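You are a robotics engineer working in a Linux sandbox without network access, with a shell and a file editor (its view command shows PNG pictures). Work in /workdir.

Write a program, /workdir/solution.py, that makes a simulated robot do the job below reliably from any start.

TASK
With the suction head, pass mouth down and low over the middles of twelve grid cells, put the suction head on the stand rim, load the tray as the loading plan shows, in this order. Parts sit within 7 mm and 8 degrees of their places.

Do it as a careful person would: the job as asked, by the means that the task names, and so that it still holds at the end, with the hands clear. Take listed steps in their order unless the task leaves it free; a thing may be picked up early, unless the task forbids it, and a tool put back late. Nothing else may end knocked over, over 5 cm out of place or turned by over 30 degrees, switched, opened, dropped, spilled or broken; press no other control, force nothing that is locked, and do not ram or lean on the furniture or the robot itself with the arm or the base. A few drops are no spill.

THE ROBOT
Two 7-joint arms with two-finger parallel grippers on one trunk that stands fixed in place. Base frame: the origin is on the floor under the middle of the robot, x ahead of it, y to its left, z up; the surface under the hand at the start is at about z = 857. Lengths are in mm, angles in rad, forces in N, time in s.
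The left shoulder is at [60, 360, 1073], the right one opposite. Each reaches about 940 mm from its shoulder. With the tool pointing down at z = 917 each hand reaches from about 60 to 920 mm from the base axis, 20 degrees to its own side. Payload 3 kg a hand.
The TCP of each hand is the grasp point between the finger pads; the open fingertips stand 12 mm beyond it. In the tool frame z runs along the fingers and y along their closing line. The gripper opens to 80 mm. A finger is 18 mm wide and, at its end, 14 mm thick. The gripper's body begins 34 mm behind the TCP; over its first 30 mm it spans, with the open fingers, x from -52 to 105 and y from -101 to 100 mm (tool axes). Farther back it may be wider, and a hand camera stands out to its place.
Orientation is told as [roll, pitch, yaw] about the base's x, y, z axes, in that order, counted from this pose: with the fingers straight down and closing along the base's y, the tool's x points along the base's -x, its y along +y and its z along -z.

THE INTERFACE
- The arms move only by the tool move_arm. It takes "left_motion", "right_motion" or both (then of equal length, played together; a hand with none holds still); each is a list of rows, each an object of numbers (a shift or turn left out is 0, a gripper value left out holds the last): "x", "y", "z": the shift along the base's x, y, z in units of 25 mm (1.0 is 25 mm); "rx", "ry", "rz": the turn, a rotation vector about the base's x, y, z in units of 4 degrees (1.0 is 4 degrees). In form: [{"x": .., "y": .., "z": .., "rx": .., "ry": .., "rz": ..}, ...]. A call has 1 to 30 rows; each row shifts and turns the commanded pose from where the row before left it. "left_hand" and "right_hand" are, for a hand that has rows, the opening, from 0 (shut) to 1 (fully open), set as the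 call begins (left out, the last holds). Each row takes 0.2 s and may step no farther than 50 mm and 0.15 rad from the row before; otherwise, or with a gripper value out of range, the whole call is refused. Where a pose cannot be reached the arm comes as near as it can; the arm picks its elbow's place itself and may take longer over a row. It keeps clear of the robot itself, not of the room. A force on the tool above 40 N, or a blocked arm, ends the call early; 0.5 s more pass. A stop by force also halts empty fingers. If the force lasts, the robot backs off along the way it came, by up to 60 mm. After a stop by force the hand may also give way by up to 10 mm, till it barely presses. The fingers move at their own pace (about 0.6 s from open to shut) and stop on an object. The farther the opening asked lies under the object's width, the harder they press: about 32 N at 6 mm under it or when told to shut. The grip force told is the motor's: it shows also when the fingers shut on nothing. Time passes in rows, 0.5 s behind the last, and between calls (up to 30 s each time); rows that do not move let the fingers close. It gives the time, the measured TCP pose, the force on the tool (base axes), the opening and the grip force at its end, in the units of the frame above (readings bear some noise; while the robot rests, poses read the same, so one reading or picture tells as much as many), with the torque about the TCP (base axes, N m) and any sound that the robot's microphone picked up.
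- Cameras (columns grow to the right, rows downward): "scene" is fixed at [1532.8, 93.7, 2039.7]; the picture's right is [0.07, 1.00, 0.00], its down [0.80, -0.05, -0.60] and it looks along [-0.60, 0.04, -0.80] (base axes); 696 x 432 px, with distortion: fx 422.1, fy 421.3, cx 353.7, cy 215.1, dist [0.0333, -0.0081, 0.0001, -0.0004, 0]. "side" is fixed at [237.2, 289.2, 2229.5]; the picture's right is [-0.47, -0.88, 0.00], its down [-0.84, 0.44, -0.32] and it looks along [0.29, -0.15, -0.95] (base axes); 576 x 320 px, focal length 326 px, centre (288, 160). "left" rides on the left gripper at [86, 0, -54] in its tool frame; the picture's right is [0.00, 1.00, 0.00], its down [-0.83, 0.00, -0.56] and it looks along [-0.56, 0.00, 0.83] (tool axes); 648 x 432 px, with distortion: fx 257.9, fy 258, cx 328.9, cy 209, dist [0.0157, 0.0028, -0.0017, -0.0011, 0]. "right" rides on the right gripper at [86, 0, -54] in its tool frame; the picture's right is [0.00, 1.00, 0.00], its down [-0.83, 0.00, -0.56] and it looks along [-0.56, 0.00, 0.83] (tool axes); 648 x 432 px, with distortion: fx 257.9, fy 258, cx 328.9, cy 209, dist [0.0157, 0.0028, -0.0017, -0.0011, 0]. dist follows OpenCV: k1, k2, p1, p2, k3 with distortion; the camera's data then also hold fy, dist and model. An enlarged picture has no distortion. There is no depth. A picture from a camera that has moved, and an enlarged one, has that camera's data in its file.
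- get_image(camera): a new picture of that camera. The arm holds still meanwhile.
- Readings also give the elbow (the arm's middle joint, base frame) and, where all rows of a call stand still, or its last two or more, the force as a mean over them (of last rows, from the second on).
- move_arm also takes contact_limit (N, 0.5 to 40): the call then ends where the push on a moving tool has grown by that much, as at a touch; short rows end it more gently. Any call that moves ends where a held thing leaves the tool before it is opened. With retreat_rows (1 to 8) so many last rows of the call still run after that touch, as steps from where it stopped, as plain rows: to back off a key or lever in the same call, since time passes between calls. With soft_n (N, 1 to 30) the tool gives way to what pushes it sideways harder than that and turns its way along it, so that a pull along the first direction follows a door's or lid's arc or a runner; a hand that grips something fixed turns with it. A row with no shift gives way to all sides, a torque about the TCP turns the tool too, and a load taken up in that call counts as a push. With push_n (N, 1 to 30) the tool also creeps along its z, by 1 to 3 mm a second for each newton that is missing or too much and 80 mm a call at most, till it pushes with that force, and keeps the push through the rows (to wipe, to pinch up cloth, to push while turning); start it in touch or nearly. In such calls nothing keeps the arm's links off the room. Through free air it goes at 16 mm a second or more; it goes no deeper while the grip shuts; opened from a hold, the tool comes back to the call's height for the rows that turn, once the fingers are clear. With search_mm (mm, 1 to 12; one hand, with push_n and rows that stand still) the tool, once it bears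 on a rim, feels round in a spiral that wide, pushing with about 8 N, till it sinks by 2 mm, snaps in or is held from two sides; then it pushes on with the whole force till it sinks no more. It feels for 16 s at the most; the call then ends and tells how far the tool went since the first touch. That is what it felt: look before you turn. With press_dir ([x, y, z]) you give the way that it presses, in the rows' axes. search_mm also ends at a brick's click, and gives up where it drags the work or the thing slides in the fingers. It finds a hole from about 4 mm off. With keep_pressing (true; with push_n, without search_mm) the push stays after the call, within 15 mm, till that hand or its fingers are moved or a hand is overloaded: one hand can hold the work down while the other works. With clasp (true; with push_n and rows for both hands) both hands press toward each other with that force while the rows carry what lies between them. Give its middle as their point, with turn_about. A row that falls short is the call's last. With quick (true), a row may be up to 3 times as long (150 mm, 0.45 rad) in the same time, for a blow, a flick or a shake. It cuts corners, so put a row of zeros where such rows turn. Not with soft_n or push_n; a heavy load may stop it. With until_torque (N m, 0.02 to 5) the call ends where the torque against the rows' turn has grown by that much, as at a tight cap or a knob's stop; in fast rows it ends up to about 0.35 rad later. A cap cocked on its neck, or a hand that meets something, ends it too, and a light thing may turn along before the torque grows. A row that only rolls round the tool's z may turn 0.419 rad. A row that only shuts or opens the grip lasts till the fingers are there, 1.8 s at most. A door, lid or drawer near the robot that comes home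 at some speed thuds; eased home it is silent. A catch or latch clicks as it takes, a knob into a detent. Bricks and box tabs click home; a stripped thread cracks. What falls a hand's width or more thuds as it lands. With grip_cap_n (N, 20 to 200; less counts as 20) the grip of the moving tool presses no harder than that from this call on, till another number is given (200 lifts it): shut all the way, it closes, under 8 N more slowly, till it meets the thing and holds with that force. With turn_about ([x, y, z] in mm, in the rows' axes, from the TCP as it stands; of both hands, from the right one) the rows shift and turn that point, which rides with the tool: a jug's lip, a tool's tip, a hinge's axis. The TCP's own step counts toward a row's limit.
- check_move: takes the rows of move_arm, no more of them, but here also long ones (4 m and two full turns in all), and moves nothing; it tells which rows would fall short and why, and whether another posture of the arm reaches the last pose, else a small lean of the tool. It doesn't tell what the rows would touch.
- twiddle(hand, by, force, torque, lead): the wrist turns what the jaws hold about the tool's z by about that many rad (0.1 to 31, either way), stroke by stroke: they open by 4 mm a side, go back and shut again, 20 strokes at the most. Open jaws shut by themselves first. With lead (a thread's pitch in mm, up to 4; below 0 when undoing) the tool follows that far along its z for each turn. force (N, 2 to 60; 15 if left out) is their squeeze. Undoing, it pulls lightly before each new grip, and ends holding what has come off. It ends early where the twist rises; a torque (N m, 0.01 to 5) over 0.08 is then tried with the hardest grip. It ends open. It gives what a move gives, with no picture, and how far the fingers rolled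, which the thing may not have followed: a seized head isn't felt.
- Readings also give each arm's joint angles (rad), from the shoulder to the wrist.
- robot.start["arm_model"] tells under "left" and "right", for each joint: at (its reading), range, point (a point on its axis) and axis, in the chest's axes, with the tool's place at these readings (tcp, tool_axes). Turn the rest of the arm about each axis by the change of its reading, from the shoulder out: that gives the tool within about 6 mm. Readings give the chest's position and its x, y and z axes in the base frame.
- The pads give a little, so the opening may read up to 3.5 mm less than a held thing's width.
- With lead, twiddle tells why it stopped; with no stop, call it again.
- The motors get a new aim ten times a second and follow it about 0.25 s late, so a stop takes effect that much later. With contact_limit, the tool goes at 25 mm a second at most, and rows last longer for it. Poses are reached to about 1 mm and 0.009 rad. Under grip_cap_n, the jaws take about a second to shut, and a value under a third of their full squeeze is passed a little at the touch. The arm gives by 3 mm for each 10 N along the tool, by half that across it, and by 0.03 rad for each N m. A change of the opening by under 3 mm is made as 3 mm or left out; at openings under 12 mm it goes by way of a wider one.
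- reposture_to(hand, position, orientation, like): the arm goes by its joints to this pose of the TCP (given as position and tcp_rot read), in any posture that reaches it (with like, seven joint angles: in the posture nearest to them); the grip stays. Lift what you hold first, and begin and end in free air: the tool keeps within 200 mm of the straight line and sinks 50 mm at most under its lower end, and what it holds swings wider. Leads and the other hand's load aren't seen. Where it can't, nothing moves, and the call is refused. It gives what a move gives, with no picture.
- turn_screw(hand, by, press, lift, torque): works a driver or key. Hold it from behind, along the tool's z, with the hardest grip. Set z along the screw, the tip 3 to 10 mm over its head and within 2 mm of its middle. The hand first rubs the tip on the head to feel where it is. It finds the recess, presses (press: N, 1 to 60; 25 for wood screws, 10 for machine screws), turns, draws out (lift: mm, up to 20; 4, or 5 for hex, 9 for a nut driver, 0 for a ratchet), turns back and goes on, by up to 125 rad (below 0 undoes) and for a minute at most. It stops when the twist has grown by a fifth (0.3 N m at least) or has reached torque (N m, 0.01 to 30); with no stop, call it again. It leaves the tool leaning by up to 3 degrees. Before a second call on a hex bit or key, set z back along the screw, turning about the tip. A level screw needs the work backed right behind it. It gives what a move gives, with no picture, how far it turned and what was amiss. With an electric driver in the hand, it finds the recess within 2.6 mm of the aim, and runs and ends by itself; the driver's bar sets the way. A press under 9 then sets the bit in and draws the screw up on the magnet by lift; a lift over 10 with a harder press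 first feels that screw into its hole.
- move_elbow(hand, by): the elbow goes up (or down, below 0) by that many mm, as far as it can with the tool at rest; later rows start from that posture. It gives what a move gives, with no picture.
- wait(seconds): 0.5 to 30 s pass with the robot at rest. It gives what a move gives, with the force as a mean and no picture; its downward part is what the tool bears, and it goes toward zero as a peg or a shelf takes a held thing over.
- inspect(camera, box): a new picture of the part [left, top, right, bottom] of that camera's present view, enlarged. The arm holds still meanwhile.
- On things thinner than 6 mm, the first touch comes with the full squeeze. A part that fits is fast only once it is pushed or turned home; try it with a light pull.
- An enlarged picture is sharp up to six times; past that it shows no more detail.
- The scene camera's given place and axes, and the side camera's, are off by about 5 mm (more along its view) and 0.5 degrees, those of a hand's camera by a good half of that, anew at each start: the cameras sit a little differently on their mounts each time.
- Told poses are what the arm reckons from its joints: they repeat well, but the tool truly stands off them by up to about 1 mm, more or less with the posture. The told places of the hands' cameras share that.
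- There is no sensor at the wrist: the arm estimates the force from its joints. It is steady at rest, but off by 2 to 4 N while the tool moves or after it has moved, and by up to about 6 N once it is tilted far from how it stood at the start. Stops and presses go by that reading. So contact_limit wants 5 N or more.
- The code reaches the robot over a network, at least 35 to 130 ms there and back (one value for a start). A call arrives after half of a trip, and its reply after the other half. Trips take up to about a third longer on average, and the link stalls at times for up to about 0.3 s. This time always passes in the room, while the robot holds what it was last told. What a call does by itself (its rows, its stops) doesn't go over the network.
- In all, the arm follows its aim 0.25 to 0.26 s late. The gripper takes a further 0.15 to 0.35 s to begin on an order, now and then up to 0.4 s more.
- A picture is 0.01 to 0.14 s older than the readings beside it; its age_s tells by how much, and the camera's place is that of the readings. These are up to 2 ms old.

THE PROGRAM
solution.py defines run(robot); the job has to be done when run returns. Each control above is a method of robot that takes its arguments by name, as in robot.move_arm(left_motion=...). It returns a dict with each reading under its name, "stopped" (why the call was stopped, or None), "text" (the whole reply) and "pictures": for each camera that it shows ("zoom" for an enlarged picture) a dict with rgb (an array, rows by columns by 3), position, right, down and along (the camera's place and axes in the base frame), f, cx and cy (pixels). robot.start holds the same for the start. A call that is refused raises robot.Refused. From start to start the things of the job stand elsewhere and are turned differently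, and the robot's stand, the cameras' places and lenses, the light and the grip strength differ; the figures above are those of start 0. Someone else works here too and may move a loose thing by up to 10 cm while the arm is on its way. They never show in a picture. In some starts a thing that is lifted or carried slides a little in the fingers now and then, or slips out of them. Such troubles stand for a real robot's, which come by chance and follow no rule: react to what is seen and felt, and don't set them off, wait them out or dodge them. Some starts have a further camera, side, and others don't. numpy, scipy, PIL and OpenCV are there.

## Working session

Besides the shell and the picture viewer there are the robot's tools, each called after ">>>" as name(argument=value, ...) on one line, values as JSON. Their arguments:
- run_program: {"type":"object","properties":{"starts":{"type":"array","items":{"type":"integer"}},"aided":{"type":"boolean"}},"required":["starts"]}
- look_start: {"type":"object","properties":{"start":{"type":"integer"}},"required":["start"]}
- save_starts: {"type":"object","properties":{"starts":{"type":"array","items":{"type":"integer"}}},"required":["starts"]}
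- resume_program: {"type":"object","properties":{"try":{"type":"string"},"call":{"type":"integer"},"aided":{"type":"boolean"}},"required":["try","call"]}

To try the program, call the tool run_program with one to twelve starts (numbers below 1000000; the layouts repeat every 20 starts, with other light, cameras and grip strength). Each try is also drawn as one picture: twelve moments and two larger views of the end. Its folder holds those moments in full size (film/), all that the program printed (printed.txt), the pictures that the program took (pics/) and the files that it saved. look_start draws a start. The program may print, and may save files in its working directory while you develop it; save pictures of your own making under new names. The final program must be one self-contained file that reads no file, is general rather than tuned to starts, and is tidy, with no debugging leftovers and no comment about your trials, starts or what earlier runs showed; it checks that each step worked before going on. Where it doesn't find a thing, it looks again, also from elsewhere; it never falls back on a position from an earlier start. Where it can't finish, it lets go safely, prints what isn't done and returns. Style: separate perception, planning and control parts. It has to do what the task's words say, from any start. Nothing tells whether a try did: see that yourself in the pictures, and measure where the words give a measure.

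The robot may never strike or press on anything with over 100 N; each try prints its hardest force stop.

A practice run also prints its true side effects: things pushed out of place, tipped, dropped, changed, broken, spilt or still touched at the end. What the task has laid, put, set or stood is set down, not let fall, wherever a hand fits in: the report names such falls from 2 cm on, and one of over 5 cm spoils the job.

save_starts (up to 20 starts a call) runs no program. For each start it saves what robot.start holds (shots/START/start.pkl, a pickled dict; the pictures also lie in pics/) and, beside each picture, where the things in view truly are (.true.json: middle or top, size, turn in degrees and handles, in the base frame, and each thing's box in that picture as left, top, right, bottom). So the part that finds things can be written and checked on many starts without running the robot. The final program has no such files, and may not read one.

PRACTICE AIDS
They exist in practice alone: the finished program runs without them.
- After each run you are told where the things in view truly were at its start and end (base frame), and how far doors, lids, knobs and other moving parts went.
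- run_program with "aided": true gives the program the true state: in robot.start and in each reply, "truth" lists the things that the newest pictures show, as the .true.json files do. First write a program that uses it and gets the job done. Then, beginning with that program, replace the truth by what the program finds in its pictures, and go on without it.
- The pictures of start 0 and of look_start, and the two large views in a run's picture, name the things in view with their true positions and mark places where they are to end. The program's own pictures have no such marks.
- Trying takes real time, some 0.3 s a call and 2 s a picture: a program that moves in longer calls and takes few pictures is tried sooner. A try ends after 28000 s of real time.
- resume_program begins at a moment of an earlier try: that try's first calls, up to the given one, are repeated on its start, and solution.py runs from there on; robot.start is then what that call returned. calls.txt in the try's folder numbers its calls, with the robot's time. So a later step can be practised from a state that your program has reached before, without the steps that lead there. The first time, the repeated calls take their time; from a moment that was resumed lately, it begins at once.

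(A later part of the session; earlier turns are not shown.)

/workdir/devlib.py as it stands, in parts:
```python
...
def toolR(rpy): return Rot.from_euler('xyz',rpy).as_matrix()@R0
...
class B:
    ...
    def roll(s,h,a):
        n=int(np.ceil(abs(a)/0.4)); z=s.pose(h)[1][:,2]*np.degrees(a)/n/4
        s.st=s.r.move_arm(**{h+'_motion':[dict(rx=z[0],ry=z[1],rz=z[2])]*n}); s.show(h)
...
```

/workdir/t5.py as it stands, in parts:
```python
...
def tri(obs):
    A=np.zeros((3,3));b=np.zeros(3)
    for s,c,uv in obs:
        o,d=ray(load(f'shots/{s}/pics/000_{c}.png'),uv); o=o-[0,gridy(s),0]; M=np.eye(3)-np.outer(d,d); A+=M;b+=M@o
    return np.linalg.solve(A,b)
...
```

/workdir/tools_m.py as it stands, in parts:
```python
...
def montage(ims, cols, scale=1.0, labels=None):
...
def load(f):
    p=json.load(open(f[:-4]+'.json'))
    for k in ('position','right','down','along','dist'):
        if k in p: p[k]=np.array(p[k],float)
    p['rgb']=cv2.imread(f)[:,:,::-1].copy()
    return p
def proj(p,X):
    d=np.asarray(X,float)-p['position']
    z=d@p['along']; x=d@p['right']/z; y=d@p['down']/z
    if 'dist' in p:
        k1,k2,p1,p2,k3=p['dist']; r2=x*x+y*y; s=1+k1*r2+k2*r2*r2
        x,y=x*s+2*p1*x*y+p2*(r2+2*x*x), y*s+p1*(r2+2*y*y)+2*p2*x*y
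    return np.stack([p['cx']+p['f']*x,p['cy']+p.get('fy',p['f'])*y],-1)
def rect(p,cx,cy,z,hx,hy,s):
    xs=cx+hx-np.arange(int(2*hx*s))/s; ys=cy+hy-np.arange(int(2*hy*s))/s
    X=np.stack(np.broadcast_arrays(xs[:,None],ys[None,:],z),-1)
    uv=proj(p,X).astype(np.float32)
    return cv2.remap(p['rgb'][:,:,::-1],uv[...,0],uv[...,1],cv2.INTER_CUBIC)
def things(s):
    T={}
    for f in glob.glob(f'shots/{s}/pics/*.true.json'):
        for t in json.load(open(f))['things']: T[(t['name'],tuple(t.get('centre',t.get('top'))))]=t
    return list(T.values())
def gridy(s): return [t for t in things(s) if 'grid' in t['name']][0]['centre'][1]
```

View /workdir/v/a.png

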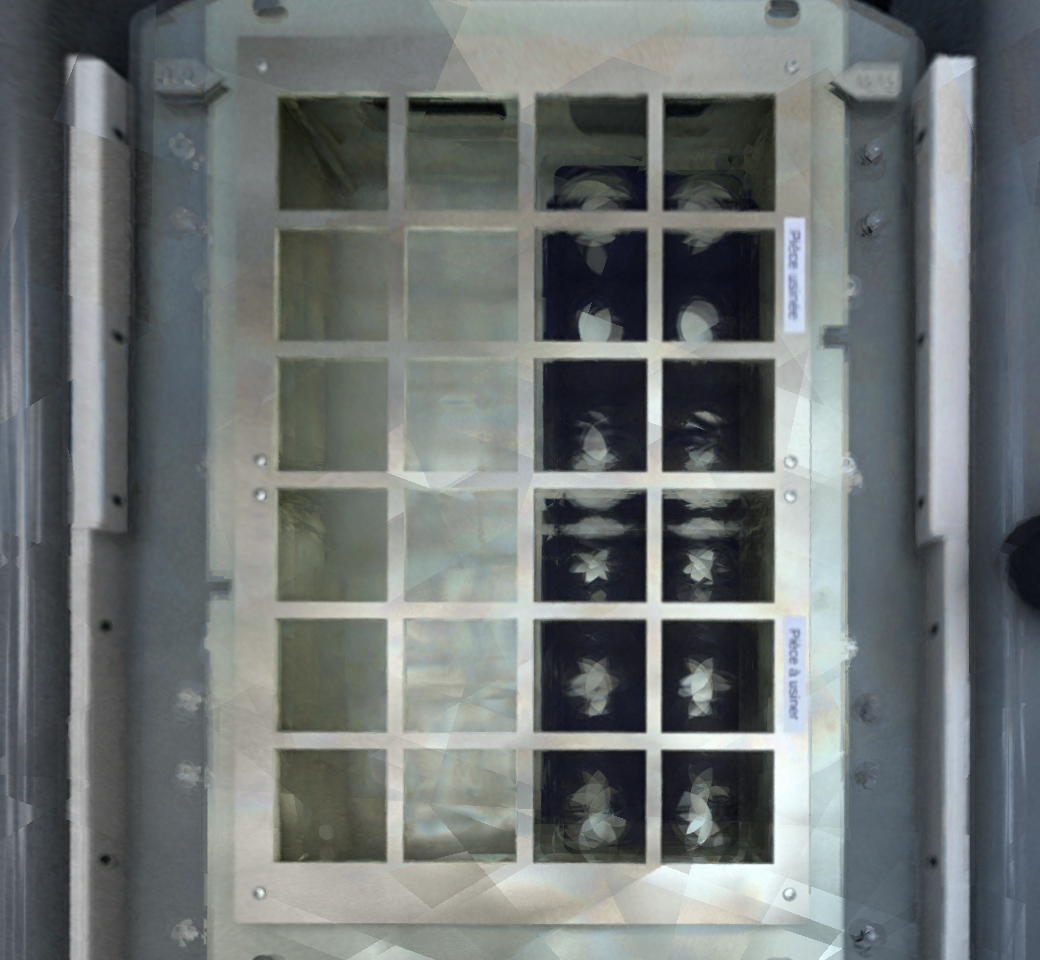

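```bash
cd /workdir && python3 t2.py | sed -n 5p; cat > t7.py <<'E'
from tools_m import *
from devlib import *
import pickle
# nominal mount and finger features over all starts
ims=[]
for s in range(20):
    st=pickle.load(open(f'shots/{s}/start.pkl','rb'))
    for h in ('left','right'):
        p=st['pictures'][h]; R=toolR(st[h+'_tcp_rot']); t=np.array(st[h+'_position'])
        if s<2: print((np.array(p['position'])-t)@R, (np.array([p['right'],p['down'],p['along']])@R).round(4).tolist(),p['f'],p['cx'],p['cy'],st[h+'_finger_gap'])
        p={k:(np.array(v) if k!='model' else v) for k,v in p.items()}
        g=st[h+'_finger_gap']/2
        im=cv2.resize(p['rgb'][:,:,::-1],None,fx=3,fy=3,interpolation=cv2.INTER_CUBIC)
        for sg in (1,-1):
            P=np.array([[8.7,g,12.2],[8.7,g+10,12.2],[8.7,g+10,-5.5],[-8.7,g+10,-5.5],[-8.7,g,-5.5]])*[1,sg,1]
            uv=proj(p,P@R.T+t)*3
            cv2.polylines(im,[(uv*16).astype(np.int32)],False,(0,0,255),1,cv2.LINE_AA,4)
        H,W=im.shape[:2]
        uv=(proj(p,np.array([[0,-g-5,0],[0,g+5,0]])@R.T+t)*3).astype(int)
        ims.append(np.hstack([im[v-140:v+120,u-90:u+90] for u,v in uv]))
cv2.imwrite('v/a.png',montage(ims[:16],4,1))
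E
python3 t7.py
```

```text
1.0 3621 0.117 {'x': 804.42, 'y': 99.42, 'z': 834.39, 'yaw': -2.43, 'px': 65.84, 'py': 64.39, 'hw': 28.86, 'r': 18.8, 'dz': -45.39, 'nx': 0.05, 'ny': 1.46, 'fx': -0.65, 'fy': 1.48, 'bias': 0.28, 'hwy': 28.65, 'npx': 67.4, 'npy': 64.98, 'fs': -0.64} [-6.14 -0.32 -0.68  1.65 -4.79 -1.19 -0.23  6.34 -5.77  0.28  0.09  6.47]
[ 86.20622773   1.         -53.02769371] [[0.002, 1.0, 0.0016], [-0.8269, 0.0025, -0.5623], [-0.5624, -0.0002, 0.8269]] 257.9 328.9 209.0 80.1
[ 84.9  -0.6 -53.3] [[0.0008, 1.0, 0.0011], [-0.8268, 0.0013, -0.5625], [-0.5625, -0.0005, 0.8268]] 257.9 328.9 209.0 80.1
[ 86.2   0.8 -53. ] [[0.0017, 1.0, 0.0018], [-0.8264, 0.0025, -0.5631], [-0.5631, -0.0005, 0.8264]] 257.9 328.9 209.0 80.0
[ 84.9  -0.5 -53.5] [[0.0008, 1.0, 0.0015], [-0.8268, 0.0016, -0.5624], [-0.5624, -0.0008, 0.8268]] 257.9 328.9 209.0 80.0
```

View /workdir/v/a.png

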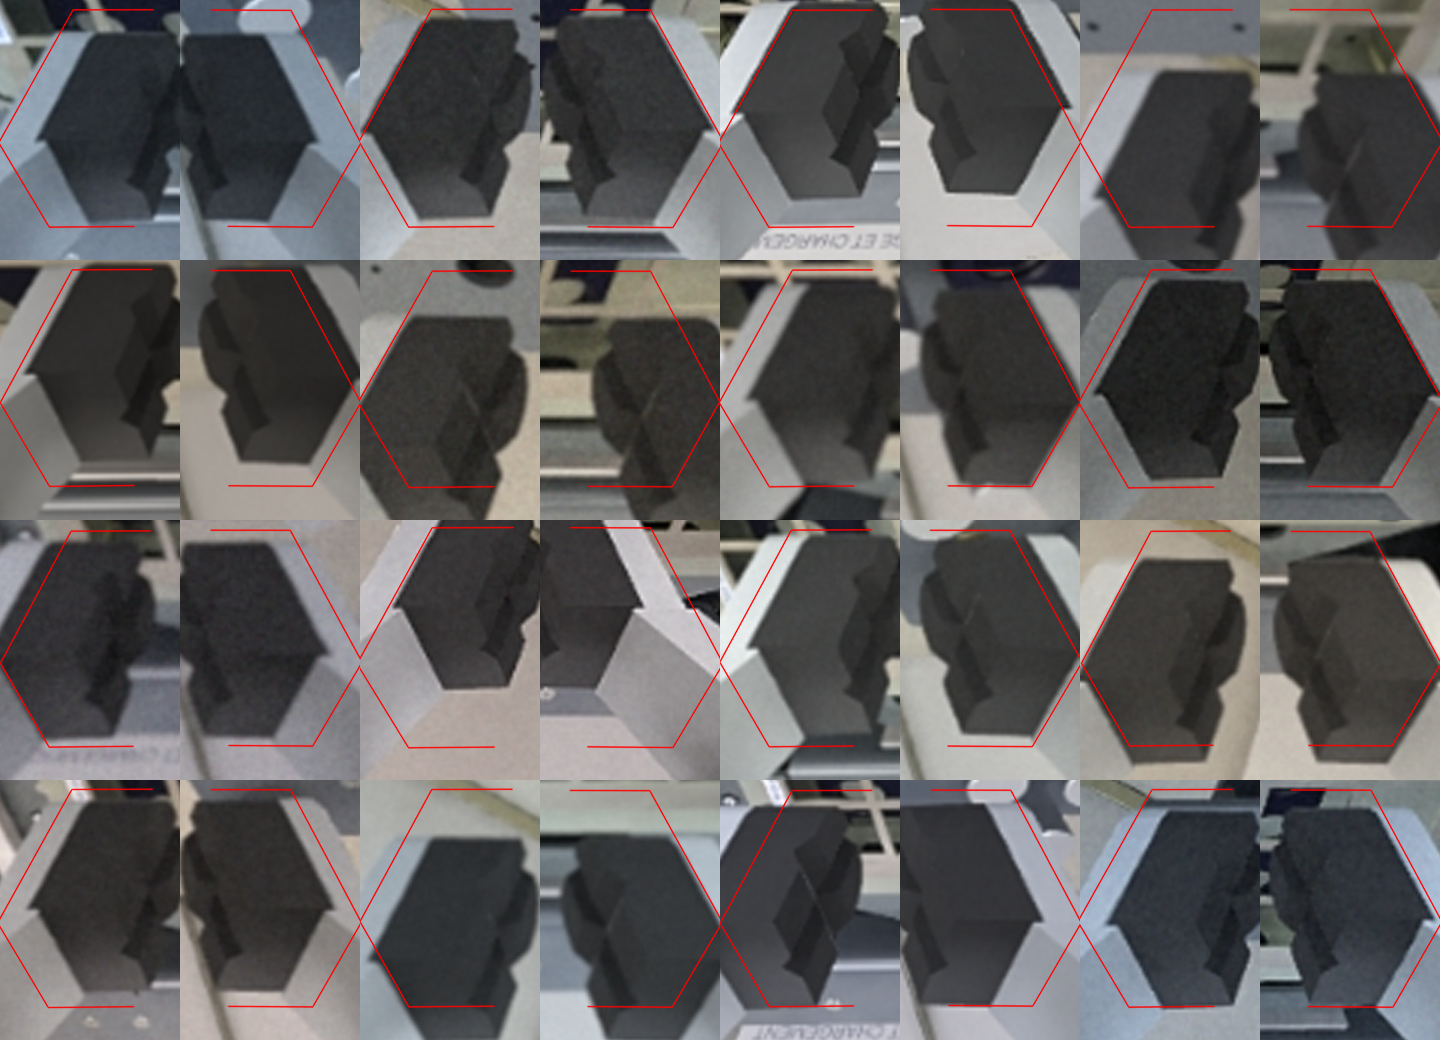

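```bash
mkdir -p /workdir/src && cd /workdir && cat > src/a_base.py <<'E'
"""Sweeps a cell grid with a suction head, then loads the tray after its plan.

Lengths are in mm and angles in rad, in the robot's base frame unless said otherwise.
"""
from collections import Counter
from dataclasses import dataclass, replace

import cv2
import numpy as np
from scipy import ndimage, sparse
from scipy.optimize import least_squares
from scipy.sparse.csgraph import dijkstra
from scipy.spatial.transform import Rotation

UP = np.array([0.0, 0.0, 1.0])


class Trouble(Exception):
    """A step could not be done."""


# =============================================================================
# Geometry
# =============================================================================

def vec(*values):
    return np.array(values, float)


def length(v):
    return np.linalg.norm(v, axis=-1)


def unit(v):
    return v / np.maximum(length(v), 1e-9)[..., None]


def dot(a, b):
    return (a * b).sum(-1)


def turn(rotvec):
    return Rotation.from_rotvec(rotvec).as_matrix()


def level(azimuth):
    """The horizontal unit vector with this bearing."""
    return np.stack([np.cos(azimuth), np.sin(azimuth), np.zeros_like(azimuth)], -1)


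def bearing(v):
    return np.arctan2(v[..., 1], v[..., 0])


def lattice(*axes):
    """All combinations of the given values, one in each row."""
    return np.stack(np.meshgrid(*axes, indexing="ij"), -1).reshape(-1, len(axes)).astype(float)


def at_height(point, z):
    return vec(point[0], point[1], z)


def tool_axes(azimuth, tilt):
    """Axes (columns) of a tool that leans by tilt towards azimuth, its camera on that side."""
    azimuth, tilt = np.broadcast_arrays(np.asarray(azimuth, float), np.asarray(tilt, float))
    ahead, cos, sin = level(azimuth), np.cos(tilt)[..., None], np.sin(tilt)[..., None]
    return np.stack([cos * ahead + sin * UP, np.cross(ahead, UP), sin * ahead - cos * UP], -1)


@dataclass
class Pose:
    """A tool pose with a level closing line. The azimuth runs on past a full turn."""
    point: np.ndarray
    azimuth: float
    tilt: float

    @property
    def axes(self):
        return tool_axes(self.azimuth, self.tilt)

    def shifted(self, by):
        return replace(self, point=self.point + by)

E
cat > t8.py <<'E'
exec(open('src/a_base.py').read())
from tools_m import load,glob
fs=[(f,80.1) for f in sorted(glob.glob('runs/006*/pics/0*left.png'))[1:5]]
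print(open('runs/007_start0/printed.txt').read()[-3500:].count('gap'))
import re
print(re.findall(r'gap [\d.]+',open('runs/007_start0/printed.txt').read()))
print(re.findall(r'gap [\d.]+',open('runs/006_start0/printed.txt').read())[:5])
E
python3 t8.py
```

```text
21
['gap 80.1', 'gap 0.0', 'gap 0.0', 'gap 0.0', 'gap 0.0', 'gap 0.0', 'gap 0.0', 'gap 0.0', 'gap 0.0', 'gap 0.0', 'gap 0.0', 'gap 0.0', 'gap 0.0', 'gap 0.0', 'gap 0.0', 'gap 0.0', 'gap 55.8', 'gap 55.8', 'gap 55.8', 'gap 55.8', 'gap 34.5', 'gap 34.5', 'gap 34.5', 'gap 34.5', 'gap 34.5', 'gap 34.5', 'gap 47.4', 'gap 47.4']
['gap 80.1', 'gap 80.1', 'gap 80.1', 'gap 80.1', 'gap 80.1']
```

```bash
cd /workdir && cat > t8.py <<'E'
exec(open('src/a_base.py').read())
from tools_m import load,glob
from devlib import toolR
import re
d='runs/006_start0'
L=[l for l in open(d+'/printed.txt') if l.startswith(('left','right'))]
calls=[l.split()[-1] for l in open(d+'/calls.txt')]
pics=sorted(glob.glob(d+'/pics/0*.png'))[4:]
print(len(L),len(calls),len(pics))
k=-1;j=0
for c in calls:
    if c=='move_arm': k+=1
    elif c=='get_image':
        p=load(pics[j]); j+=1
        a=re.findall(r'\[[^\]]*\]',L[k]); t=np.array(eval(a[0])); R=toolR(eval(a[1]))
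        A=np.array([p['right'],p['down'],p['along']])@R
        print(L[k][:5],t,((p['position']-t)@R).round(1),(p['position']-t-R@[86,0,-54]).round(1),A[2].round(4),A[0].round(4),a[3])
E
python3 t8.py
```

```text
21 57 18
left  [620.3  41.8 999.9] [ 86.3   1.2 -53.5] [ 0.2  1.3 -0.5] [-5.629e-01 -5.000e-04  8.266e-01] [0.0012 1.     0.0013] [0.319, 0.363, 0.22, 1.773, -0.093, 1.016, 0.227]
left  [699.8  43.2 951.8] [ 86.8   0.6 -51.7] [-0.3  0.7 -2.3] [-5.638e-01  6.000e-04  8.260e-01] [1.7e-03 1.0e+00 6.0e-04] [0.312, 0.583, 0.18, 1.581, -0.143, 0.892, 0.194]
left  [699.6  11.2 999. ] [ 87.1   0.3 -53.1] [-0.  1. -1.] [-5.637e-01  4.000e-04  8.260e-01] [0.0025 1.     0.0012] [0.241, 0.541, 0.321, 1.574, -0.255, 0.864, -0.506]
left  [ 720.    11.5 1000.5] [ 87.4  -0.6 -52.6] [ 0.3  1.4 -1.6] [-0.5644  0.0034  0.8255] [ 0.0045  1.     -0.001 ] [0.136, 0.578, 0.431, 1.574, -0.38, 0.764, -1.21]
left  [720.6  42.7 998.9] [ 86.4  -1.  -53.3] [ 0.1  1.  -0.8] [-0.5623  0.0024  0.8269] [ 3.4000e-03  1.0001e+00 -7.0000e-04] [-0.024, 0.527, 0.538, 1.731, -0.518, 0.592, -1.869]
left  [ 699.3   41.9 1050.5] [ 86.   -0.9 -52.9] [ 0.9  0.7 -0.9] [-0.563   0.0018  0.8264] [0.0031 1.     0.    ] [-0.173, 0.394, 0.665, 1.897, -0.707, 0.398, -2.525]
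left  [640.1  62.  919.6] [ 85.9  -0.4 -53.8] [ 0.2  0.3 -0.2] [-5.634e-01  6.000e-04  8.262e-01] [-1.e-04  1.e+00 -7.e-04] [0.077, 0.438, 0.3, 2.077, -1.232, 0.11, -1.977]
left  [760.1  32.3 919.9] [ 85.3  -0.7 -53. ] [ 0.2  0.6 -1.2] [-0.5611  0.0016  0.8278] [ 0.0014  0.9999 -0.0012] [0.005, 0.756, 0.461, 1.635, -0.962, 0.314, -2.375]
left  [600.4  31.6 980.5] [ 85.1  -0.3 -53. ] [ 0.2  0.3 -1.3] [-5.655e-01  8.000e-04  8.248e-01] [-3.e-04  1.e+00 -1.e-03] [0.276, 0.265, 0.164, 2.101, -1.812, 0.089, -1.3]
right [ 620.7   40.8 1000.5] [ 85.4  -1.2 -53.5] [ 1.2 -0.7 -0.5] [-5.606e-01  5.000e-04  8.281e-01] [ 7.e-04  1.e+00 -2.e-04] [0.431, 0.504, 0.232, 1.557, -0.127, 1.094, 0.145]
right [699.5  43.3 950. ] [ 85.6  -1.3 -53.3] [ 1.  -0.9 -0.6] [-0.561  -0.0009  0.8278] [0.0014 1.     0.0021] [0.417, 0.731, 0.199, 1.339, -0.157, 0.986, 0.091]
right [ 700.1   73.1 1000. ] [ 87.2  -1.3 -53.2] [ 1.1 -1.3 -0.8] [-0.5624 -0.0011  0.8268] [-2.2000e-03  1.0001e+00 -1.0000e-04] [0.356, 0.702, 0.339, 1.314, -0.276, 0.969, -0.621]
right [720.5  71.2 999.9] [ 87.3  -0.2 -53.3] [ 1.1 -0.9 -0.6] [-5.613e-01  8.000e-04  8.275e-01] [ 2.e-04  1.e+00 -9.e-04] [0.251, 0.73, 0.454, 1.339, -0.4, 0.85, -1.34]
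right [719.   41.7 999.8] [ 87.6   0.8 -52.9] [ 1.7 -1.1 -0.8] [-5.635e-01  8.000e-04  8.261e-01] [-0.0014  1.     -0.0021] [0.08, 0.665, 0.579, 1.536, -0.529, 0.67, -2.005]
right [ 700.1   40.8 1049.5] [ 86.6   1.4 -53.4] [ 1.4 -0.7 -0.2] [-0.564  -0.0022  0.8258] [-0.0019  1.      0.0014] [-0.086, 0.552, 0.723, 1.724, -0.724, 0.456, -2.669]
right [639.3  62.5 920.2] [ 86.5   1.4 -53.1] [ 1.5 -0.7 -0.5] [-0.5632  0.0016  0.8263] [ 1.8e-03  1.0e+00 -6.0e-04] [0.161, 0.609, 0.435, 1.864, -1.054, 0.211, -2.248]
right [760.5  32.1 919.3] [ 87.    1.8 -54. ] [ 1.6 -1.1  0.6] [-0.5594  0.0024  0.8289] [ 6.0e-04  1.0e+00 -2.6e-03] [0.028, 0.878, 0.567, 1.496, -0.88, 0.363, -2.649]
right [600.1  32.  980.8] [ 86.1   1.5 -53. ] [ 1.5 -0.8 -0.6] [-5.637e-01  7.000e-04  8.260e-01] [1.900e-03 9.999e-01 4.000e-04] [0.354, 0.37, 0.147, 1.965, -1.794, -0.002, -1.426]
```

```bash
cd /workdir && cat > t8.py <<'E'
import pickle,numpy as np
from devlib import toolR
for s in range(20):
    st=pickle.load(open(f'shots/{s}/start.pkl','rb')); o=[]
    for h in ('left','right'):
        p=st['pictures'][h]; R=toolR(st[h+'_tcp_rot']); t=np.array(st[h+'_position'])
        o+=[((np.array(p['position'])-t)@R).round(1),(np.array(p['along'])@R).round(3),p['f'],p['cx'],p['rgb'].shape[1]]
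    print(s,*o,st['left_position'],st['chest position'])
E
python3 t8.py
```

```text
0 [ 86.2   1.  -53. ] [-0.562 -0.     0.827] 257.9 328.9 648 [ 84.9  -0.6 -53.3] [-0.562 -0.     0.827] 257.9 328.9 648 [581.9, 289.4, 1131.7] [-0.1, -0.3, 1073.1]
1 [ 86.2   0.8 -53. ] [-0.563 -0.     0.826] 257.9 328.9 648 [ 84.9  -0.5 -53.5] [-0.562 -0.001  0.827] 257.9 328.9 648 [528.6, 283.8, 1199.0] [0.1, 0.1, 1073.1]
2 [ 86.8   0.2 -53.3] [-0.561  0.002  0.828] 257.9 328.9 648 [ 85.4   1.5 -53.9] [-0.561  0.     0.828] 257.9 328.9 648 [573.9, 254.0, 1109.7] [-0.1, -0.1, 1073.0]
3 [ 86.3   0.9 -53.4] [-0.561  0.     0.828] 257.9 328.9 648 [ 85.2  -0.3 -53.1] [-0.563  0.     0.826] 257.9 328.9 648 [494.0, 250.6, 1115.1] [0.1, 0.1, 1073.0]
4 [ 86.5  -0.5 -53.4] [-0.562 -0.001  0.827] 257.9 328.9 648 [ 86.1   0.6 -51.8] [-0.563 -0.001  0.826] 257.9 328.9 648 [559.6, 315.2, 1193.8] [-0.0, -0.0, 1073.1]
5 [ 85.7  -0.4 -53.4] [-0.563 -0.     0.826] 257.9 328.9 648 [ 87.4  -0.7 -53.5] [-0.563 -0.     0.826] 257.9 328.9 648 [535.6, 190.7, 1127.5] [0.2, -0.1, 1073.0]
6 [ 85.9   0.9 -53.1] [-0.561  0.001  0.828] 257.9 328.9 648 [ 85.4  -0.8 -53.5] [-0.561  0.002  0.828] 257.9 328.9 648 [535.0, 210.5, 1165.4] [-0.1, 0.0, 1073.1]
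7 [ 86.9   0.3 -53.2] [-0.562 -0.001  0.827] 257.9 328.9 648 [ 85.    0.9 -53.4] [-0.563 -0.001  0.827] 257.9 328.9 648 [531.4, 176.0, 1184.8] [-0.2, -0.1, 1073.1]
8 [ 86.9  -0.4 -53.7] [-0.562 -0.001  0.828] 257.9 328.9 648 [ 86.1   1.2 -53.3] [-0.562 -0.001  0.827] 257.9 328.9 648 [588.4, 207.8, 1189.3] [0.1, 0.1, 1072.9]
9 [ 85.2   0.  -53.1] [-0.562 -0.001  0.827] 257.9 328.9 648 [ 86.6  -1.3 -53.4] [-0.562 -0.001  0.827] 257.9 328.9 648 [572.2, 327.6, 1191.3] [0.3, 0.1, 1073.1]
10 [ 85.4   0.  -53.5] [-0.562  0.001  0.827] 257.9 328.9 648 [ 86.7  -1.2 -53.6] [-0.563  0.001  0.826] 257.9 328.9 648 [532.4, 383.8, 1152.9] [0.1, 0.0, 1072.9]
11 [ 85.3   0.6 -53.1] [-0.563 -0.     0.827] 257.9 328.9 648 [ 86.1  -1.3 -53.1] [-0.563 -0.     0.827] 257.9 328.9 648 [612.5, 280.1, 1191.8] [0.2, -0.1, 1072.8]
12 [ 86.1  -0.7 -53.2] [-0.562 -0.001  0.827] 257.9 328.9 648 [ 87.8   0.6 -53.5] [-0.561 -0.001  0.828] 257.9 328.9 648 [530.5, 254.1, 1191.6] [0.1, -0.0, 1073.0]
13 [ 86.6   0.3 -52.9] [-0.563  0.     0.827] 257.9 328.9 648 [ 84.9   0.6 -53.4] [-0.563 -0.001  0.826] 257.9 328.9 648 [574.7, 209.2, 1191.2] [-0.0, 0.1, 1073.1]
14 [ 86.7  -0.2 -53.3] [-0.561 -0.002  0.828] 257.9 328.9 648 [ 87.1   0.4 -53.6] [-0.562 -0.003  0.828] 257.9 328.9 648 [451.9, 282.5, 1204.3] [-0.0, 0.2, 1072.9]
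15 [ 86.9   0.7 -53.1] [-0.563 -0.     0.827] 257.9 328.9 648 [ 85.    0.9 -53.1] [-0.563  0.001  0.826] 257.9 328.9 648 [463.6, 248.7, 1193.2] [0.0, -0.2, 1073.0]
16 [ 86.6   0.9 -53.3] [-0.562  0.     0.827] 257.9 328.9 648 [ 85.4  -0.1 -53.6] [-0.563 -0.     0.827] 257.9 328.9 648 [452.2, 284.8, 1141.5] [0.0, -0.1, 1073.0]
17 [ 85.7  -0.5 -53.4] [-0.563  0.     0.826] 257.9 328.9 648 [ 87.3  -1.1 -53.3] [-0.563  0.     0.827] 257.9 328.9 648 [541.2, 332.4, 1138.6] [-0.0, 0.0, 1072.9]
18 [ 87.   -0.1 -53.5] [-0.563  0.001  0.826] 257.9 328.9 648 [ 85.9   1.1 -53.9] [-0.563  0.001  0.827] 257.9 328.9 648 [435.3, 548.2, 1139.0] [-0.0, -0.1, 1073.1]
19 [ 86.    0.4 -52.9] [-0.563 -0.     0.826] 257.9 328.9 648 [ 85.2  -0.4 -53.4] [-0.563 -0.     0.826] 257.9 328.9 648 [508.6, 286.6, 1168.9] [-0.1, 0.0, 1072.8]
```

```bash
cd /workdir && cat > src/c_view.py <<'E'
# =============================================================================
# Perception: pictures and their edges
# =============================================================================

CAMERA_POINT = vec(86, 0, -53.5)                      # the hand camera in the tool frame
CAMERA_AXES = np.array([[0, 1, 0], [-0.8268, 0, -0.5625], [-0.5625, 0, 0.8268]]).T


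def sample(image, pixels, interpolation=cv2.INTER_LINEAR):
    """The image's values at any array of pixel positions; zero outside it."""
    flat = pixels.reshape(-1, 2).astype(np.float32)
    padded = np.pad(flat, ((0, -len(flat) % 512), (0, 0))).reshape(-1, 512, 2)
    values = cv2.remap(image, padded, None, interpolation).reshape(-1, *image.shape[2:])
    return values[:len(flat)].reshape(pixels.shape[:-1] + image.shape[2:])


def blurred(image, sigma):
    return cv2.GaussianBlur(image, (0, 0), sigma)


def slopes(image):
    return [cv2.Scharr(image, -1, *way, scale=1 / 32) for way in ((1, 0), (0, 1))]


class Camera:
    """A hand camera at one moment: its lens, its place, and the tool that it rides on."""

    def __init__(self, picture, error):
        self.focal = vec(picture["f"], picture.get("fy", picture["f"]))
        self.centre = vec(picture["cx"], picture["cy"]) - 0.5
        self.dist = picture.get("dist", (0, 0, 0, 0, 0))
        told = np.array([picture[k] for k in ("right", "down", "along")], float).T
        self.told = Rotation.from_matrix(told).as_matrix(), vec(*picture["position"])
        self.tool_axes = self.told[0] @ CAMERA_AXES.T
        self.tool_point = self.told[1] - self.tool_axes @ CAMERA_POINT
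        self.mount(error)

    def mount(self, error):
        """Corrects the told place by a turn (mrad) and a shift, both in the camera's axes."""
        self.axes = self.told[0] @ turn(error[:3] / 1000)
        self.origin = self.told[1] + self.told[0] @ error[3:]

    def project(self, points):
        local = (points - self.origin) @ self.axes
        x, y = np.clip(np.moveaxis(local[..., :2] / np.maximum(local[..., 2:], 1e-3), -1, 0), -3, 3)
        k1, k2, p1, p2, k3 = self.dist
        r2 = x * x + y * y
        radial = 1 + r2 * (k1 + r2 * (k2 + r2 * k3))
        bent = np.stack([x * radial + 2 * p1 * x * y + p2 * (r2 + 2 * x * x),
                         y * radial + 2 * p2 * x * y + p1 * (r2 + 2 * y * y)], -1)
        return np.where(local[..., 2:] > 10, bent * self.focal + self.centre, -1e4)

    def from_tool(self, points):
        return self.tool_point + points @ self.tool_axes.T


class View(Camera):
    """A picture with its edges, and a mask of where the hand does not hide the scene."""

    def __init__(self, picture, error, gap):
        super().__init__(picture, error)
        self.gap = gap
        self.rgb = np.asarray(picture["rgb"], np.float32)
        fine = blurred(self.rgb, 0.9)
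        self.slopes = slopes(fine)
        du, dv = slopes(fine - blurred(self.rgb, 3.0))
        energy = dot(du, du) + dot(dv, dv)
        self.noise = np.sqrt(np.percentile(energy, 30)) + 0.05
        scale = np.maximum(energy, 1.3 * blurred(energy, 2.0)) + (2.5 * self.noise) ** 2
        # The edges' direction as a doubled angle, of about unit length on a crisp edge.
        self.grain = np.dstack([dot(du, du) - dot(dv, dv), 2 * dot(du, dv)]) / scale[..., None]
        self.mask_hand()

    def mask_hand(self):
        self.clear = np.zeros(self.rgb.shape[:2], np.float32)
        self.clear[4:-4, 4:-4] = 1
        for side in (-1, 1):
            for piece in FINGER_PIECES:
                self.hide(self.from_tool((piece + vec(0, self.gap / 2, 0)) * vec(1, side, 1)))
        self.hide(self.from_tool(lattice((-30, 32), (-60, 60), (-35, -40))))

    def hide(self, points):
        hull = cv2.convexHull(self.project(points).round().astype(np.int32))
        cv2.fillConvexPoly(self.clear, hull, 0.0)

    def sees(self, points):
        return sample(self.clear, self.project(points)) > 0.5

    def trace(self, points, tangents):
        """The pixels of points on a line, and the line's normals in the picture."""
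        pixels = self.project(points)
        along = unit(self.project(points + tangents) - pixels)
        return pixels, along[..., ::-1] * vec(1, -1)

    def support(self, points, tangents, slack=0.0):
        """How well (0 to 1) the picture shows an edge at each point, and whether it is in view."""
        pixels, normals = self.trace(points, tangents)
        grain = blurred(self.grain, slack) * np.hypot(1, slack) if slack else self.grain
        c, s = np.moveaxis(sample(grain, pixels), -1, 0)
        u, v = np.moveaxis(normals, -1, 0)
        agreement = c * (u * u - v * v) + 2 * s * u * v
        return np.clip(2 * agreement - np.hypot(c, s), 0, 1), sample(self.clear, pixels) > 0.5

    def find_edges(self, points, tangents, reach, polarity=0):
        """Looks across a line for its edge, within reach (mm). With polarity 1, only for one
        that is brighter to the left of the line. Gives pixels, normals and weights."""
        pixels, normals = self.trace(points, tangents)
        span = 1.0 + reach * self.focal[0] / length(points - self.origin)
        steps = np.linspace(-1, 1, 41)
        probes = pixels[:, None] + normals[:, None] * (span[:, None] * steps)[..., None]
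        du, dv = (sample(slope, probes, cv2.INTER_CUBIC) for slope in self.slopes)
        u, v = normals[:, None, :1], normals[:, None, 1:]
        across, along = du * u + dv * v, du * v - dv * u
        strength = polarity * across.sum(-1) / np.sqrt(3) if polarity else length(across)
        peak = (strength >= np.roll(strength, 1, 1)) & (strength >= np.roll(strength, -1, 1))
        peak &= (strength > 2.5 * length(along)) & (abs(steps) < 1)
        worth = np.where(peak, np.maximum(strength - 2 * self.noise, 0), 0)
        best = (np.sqrt(worth) * (1 - 0.6 * steps ** 2)).argmax(1)
        rows = np.arange(len(points))
        return probes[rows, best], normals, worth[rows, best] / (worth[rows, best] + 3 * self.noise)


def fit_edges(model, guess, prior, spread, reaches):
    """Adjusts a model's numbers till its lines lie on the pictures' edges.

    model(numbers) lists (view, points, tangents, usable, polarity); prior and spread tell
    what is known of the numbers beforehand. Gives the numbers, and for each entry of the
    list the share of its usable points that found their edge.
    """
    numbers, spread = np.array(guess, float), np.asarray(spread, float)
    for reach in reaches:
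        found = []
        for view, points, tangents, usable, polarity in model(numbers):
            pixels, normals, weights = view.find_edges(points, tangents, reach, polarity)
            found.append((pixels, normals, weights * usable, usable))

        def offsets(x):
            return [dot(view.project(points) - pixels, normals) * (weights > 0)
                    for (view, points, *_), (pixels, normals, weights, _) in zip(model(x), found)]

        def residuals(x):
            pulls = np.concatenate([o * f[2] for o, f in zip(offsets(x), found)]) / 0.6
            softened = pulls / (1 + (pulls / (0.7 + reach / 2)) ** 2) ** 0.35
            return np.concatenate([softened, (x - prior) / spread])

        numbers = least_squares(residuals, numbers, x_scale=spread, max_nfev=8).x
    shares = [((f[2] > 0.2) & (abs(o) < 1.2)).sum() / max(f[3].sum(), 1)
              for o, f in zip(offsets(numbers), found)]
    return numbers, shares

E
cat > t9.py <<'E'
exec(open('src/a_base.py').read())
FINGER_PIECES=[]
exec(open('src/c_view.py').read())
from tools_m import load,glob,montage
err=vec(-6.14,-0.32,-0.68,1.65,-4.79,-1.19)
fs=[(f,80.1) for f in sorted(glob.glob('runs/006*/pics/0*left.png'))[1:7]]+[('runs/007_start0/pics/%s_left.png'%n,g) for n,g in (('028',55.8),('031',55.8),('036',34.5),('039',34.5),('041',34.5),('050',47.4))]
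V=[View(load(f),err,g) for f,g in fs]
def seg(a,b,n=10):
    a,b=vec(*a),vec(*b); return a+(b-a)*np.linspace(.15,.85,n)[:,None],np.tile(unit(b-a),(n,1))
def model(x):
    xf,xb,zt,zb,w,w2,y0,w3=x; out=[]
    for v in V:
        for sg in (1,-1):
            g=v.gap/2
            for a,b in (((xf,w,zb),(xf,w3,zt)),((xf,w2,zb),(xb,w2,zb)),((xf,2,zt),(xf,w,zt)),((xb,2,zb),(xb,w2,zb))):
                P,T=seg(a,b); P=(P+[0,g,0])*[1,sg,1]+[0,y0,0]; T=T*[1,sg,1]
                out.append((v,v.from_tool(P),T@v.tool_axes.T,np.ones(len(P),bool),0))
    return out
x0=vec(8,-8,11,-6,8,8,0,8)
x,sh=fit_edges(model,x0,x0,np.ones(8)*20,(3,2,1,.5,.5))
print(dict(zip('xf xb zt zb w w2 y0 w3'.split(),x.round(2))),np.reshape(sh,(-1,8)).mean(0).round(2))
ims=[]
for k in (0,7,9):
    im=cv2.resize(V[k].rgb[:,:,::-1].astype(np.uint8),None,fx=4,fy=4,interpolation=cv2.INTER_CUBIC)
    for v,P,*_ in model(x):
        if v is V[k]:
            for u in (v.project(P)+.5)*4: cv2.circle(im,tuple(u.astype(int)),1,(0,0,255),-1)
    ims.append(im[1120:1450,700:1950])
cv2.imwrite('v/a.png',montage(ims,1))
E
python3 t9.py
```

```text
{'xf': np.float64(6.67), 'xb': np.float64(-21.52), 'zt': np.float64(14.09), 'zb': np.float64(-1.43), 'w': np.float64(9.56), 'w2': np.float64(8.13), 'y0': np.float64(0.18), 'w3': np.float64(9.38)} [1.   0.67 0.93 0.16 1.   0.67 0.94 0.12]
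```

View /workdir/v/a.png

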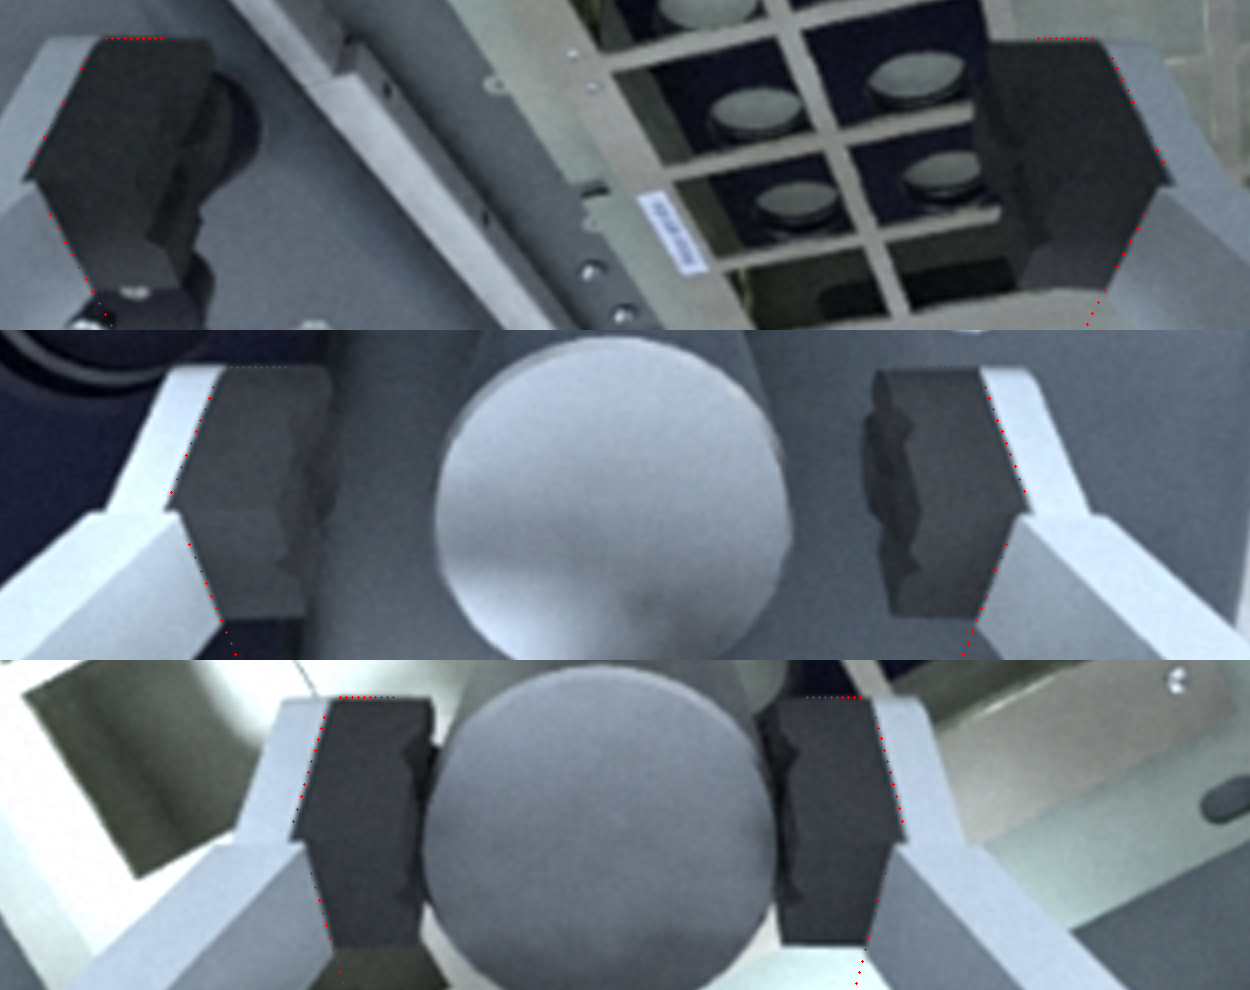

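```bash
cd /workdir && sed -i 's/x0=vec(8,-8,11,-6,8,8,0,8)/x0=vec(6.7,-10.5,14,-1.4,9.5,8.1,0,9.4)/; s/(3,2,1,.5,.5)/(1.5,1,.5,.5)/' t9.py && cat >> t9.py <<'E'
import pickle
G=x.copy(); G[6]=0
E=[]
for s in range(20):
    st=pickle.load(open(f'shots/{s}/start.pkl','rb'))
    for h in ('left','right'):
        v=View(st['pictures'][h],np.zeros(6),st[h+'_finger_gap']); V=[v]
        L=model(G); P=np.concatenate([l[1] for l in L]); T=np.concatenate([l[2] for l in L])
        C=lattice(np.arange(-10,10.1,.7),np.arange(-10,10.1,.7),np.arange(-12,12.1,1.5))
        sc=v.support(P-(C@v.axes.T)[:,None],T,1.0)[0].mean(1); c=C[sc.argmax()]
        def m2(e):
            v.mount(np.r_[0,0,e[3],e[:3]]); return [(v,P,T,np.ones(len(P),bool),0)]
        e,sh=fit_edges(m2,np.r_[c,0],np.zeros(4),[10,10,10,10],(1,.5,.5)); E.append(e)
        print(s,h,sc.max().round(2),(CAMERA_AXES@e[:3]).round(1),e[3].round(1),np.round(sh,2),end=' | ' if h=='left' else '\n')
E=np.array(E)[:,:3]; print(E.std(0),(E@CAMERA_AXES.T).mean(0),(E@CAMERA_AXES.T).std(0))
E
python3 t9.py
```

```text
{'xf': np.float64(6.68), 'xb': np.float64(-10.37), 'zt': np.float64(14.07), 'zb': np.float64(-1.4), 'w': np.float64(9.56), 'w2': np.float64(8.12), 'y0': np.float64(0.19), 'w3': np.float64(9.37)} [1.   1.   0.93 0.72 1.   1.   0.94 0.88]
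0 left 0.82 [4.3 1.3 1.1] -3.3 [0.98] | 0 right 0.78 [-4.  -0.2  4. ] 0.5 [0.84]
1 left 0.85 [-3.8  0.6  2.4] 2.0 [0.98] | 1 right 0.8 [-1.3 -3.7  9.6] -5.7 [0.99]
2 left 0.76 [-2.8 -1.4  2.8] -2.4 [1.] | 2 right 0.88 [-6.4 -0.9 11.5] -1.9 [1.]
3 left 0.67 [-0.9 -1.1  4.1] -3.1 [0.72] | 3 right 0.82 [-3. -1.  4.] -2.5 [1.]
4 left 0.81 [-1.6  1.9  3.7] -0.2 [0.99] | 4 right 0.86 [ 2.   3.2 -3.3] 0.1 [0.99]
5 left 0.76 [-3.  -2.6  3.4] -2.1 [0.95] | 5 right 0.86 [-1.3 -0.8  6.6] 0.4 [1.]
6 left 0.71 [0.7 0.8 1.8] -0.0 [0.9] | 6 right 0.86 [-0.8 -1.8  7.8] 2.7 [1.]
7 left 0.82 [-2.1  4.1  5.3] 1.8 [0.99] | 7 right 0.75 [-0.8 -0.2  3.2] 5.0 [0.96]
8 left 0.79 [-0.7  1.4  2. ] -0.4 [0.98] | 8 right 0.79 [-0.6 -0.8  5.8] -1.4 [0.98]
9 left 0.78 [-2.3 -0.2  1.1] 0.2 [0.9] | 9 right 0.84 [-2.9 -1.7  0.8] 2.5 [1.]
10 left 0.76 [-4.  -2.   2.2] -3.9 [0.98] | 10 right 0.74 [-5.3 -0.1  2.4] 3.2 [0.92]
11 left 0.87 [0.4 3.4 3.4] 5.8 [1.] | 11 right 0.9 [ 4.6 -2.7 -0.3] -0.4 [1.]
12 left 0.96 [-3.9 -1.   6.1] -0.0 [0.99] | 12 right 0.93 [ 0.2 -2.5  3.2] 1.2 [1.]
13 left 0.83 [-0.6  1.8  6.2] 2.8 [1.] | 13 right 0.83 [-3.7  0.2  8.8] -0.1 [1.]
14 left 0.84 [-3.  -0.4  4.2] 4.1 [0.99] | 14 right 0.75 [-2.9  0.   7.7] 11.3 [0.94]
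15 left 0.81 [-3.5 -0.5  4.9] -5.3 [0.99] | 15 right 0.84 [-1.1  0.6  3.4] -3.6 [1.]
16 left 0.86 [-1.1  1.8  1.4] -0.5 [0.95] | 16 right 0.88 [-4.  -0.9  3.5] -4.2 [1.]
17 left 0.74 [-4.3 -0.5  4.2] 0.8 [0.74] | 17 right 0.83 [-0.8 -4.   2.9] -3.4 [0.95]
18 left 0.86 [-0.5 -1.1 -0.4] -4.2 [0.95] | 18 right 0.78 [-6.9  0.8  5.1] -3.0 [0.98]
19 left 0.77 [-2.7  1.1  6.6] 0.8 [0.95] | 19 right 0.72 [-2.5 -0.7  6.5] 4.1 [0.9]
[1.76003965 1.84782208 3.1856327 ] [-1.91711248 -0.24112063  3.99291571] [2.35291451 1.76003965 2.83311778]
```

```bash
cd /workdir && python3 -c "
from tools_m import *
fs=['runs/005_start0/pics/%s.png'%n for n in ('018_zoom','023_zoom','027_zoom','033_zoom','036_zoom','035_right')]
cv2.imwrite('v/a.png',montage([cv2.imread(f) for f in fs],3,0.8,[f[-12:] for f in fs]))
ims=[]
for h in ('left','right'):
    p=load(f'shots/4/pics/000_{h}.png'); t=[t for t in things(4) if 'head' in t['name']][0]; u,v=proj(p,t['centre']).astype(int); print(t,u,v)
    ims.append(cv2.resize(p['rgb'][max(v-50,0):v+50,max(u-60,0):u+60,::-1],None,fx=5,fy=5,interpolation=cv2.INTER_CUBIC))
cv2.imwrite('v/b.png',montage(ims,2))
"
```

```text
{'name': 'suction head', 'centre': [793.0, -19.0, 870.0], 'size': [57.0, 57.0, 60.0], 'yaw': 171.0, 'tilt': 97, 'foot_top_z': [826.0, 914.0], 'box': [121, 220, 173, 251]} 152 236
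{'name': 'suction head', 'centre': [793.0, -19.0, 870.0], 'size': [57.0, 57.0, 60.0], 'yaw': 171.0, 'tilt': 97, 'foot_top_z': [826.0, 914.0], 'box': [121, 220, 173, 251]} 384 223
```

View /workdir/v/a.png

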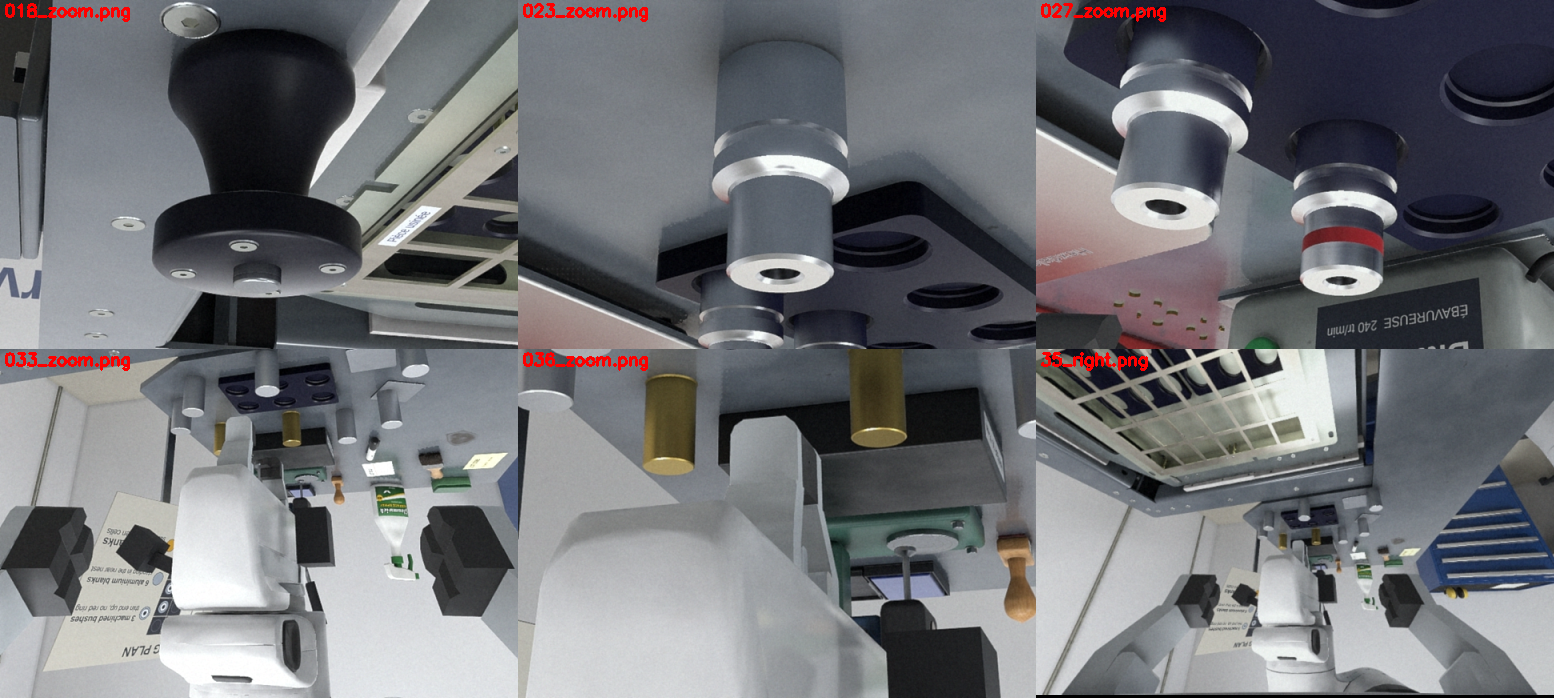

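View /workdir/v/b.png

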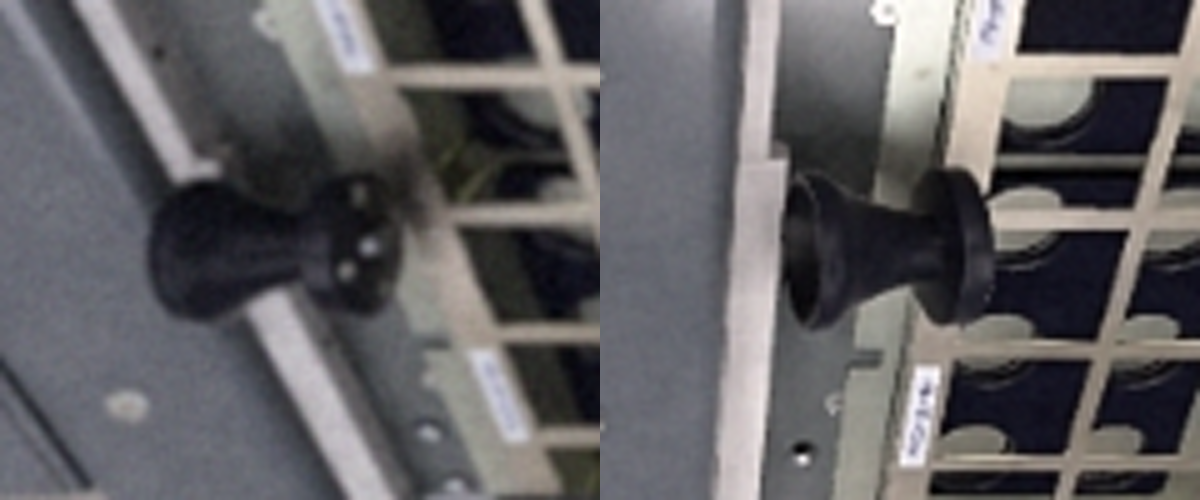

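```bash
cd /workdir && cat > t10.py <<'E'
from tools_m import *
out=[]
for s,c in ((0,'side'),(0,'scene')):
    p=load(f'shots/{s}/pics/000_{c}.png'); gy=gridy(s); sc=0.75
    im=rect(p,702,gy,867,500,1000,sc)
    for x in range(-600,400,100):
        r=int((400-x)*sc); cv2.line(im,(0,r),(im.shape[1],r),(0,0,255),1) if x==0 else [cv2.circle(im,(int((1000-y)*sc),r),2,(0,0,255),-1) for y in range(-1000,1000,100)]; cv2.putText(im,str(x),(2,r-2),0,.4,(0,255,255),1)
    for y in range(-900,1000,100): cv2.putText(im,str(y),(int((1000-y)*sc)-12,12),0,.4,(0,255,255),1)
    out.append(im)
cv2.imwrite('v/a.png',np.vstack(out))
E
python3 t10.py
```

```text
(no output)
```

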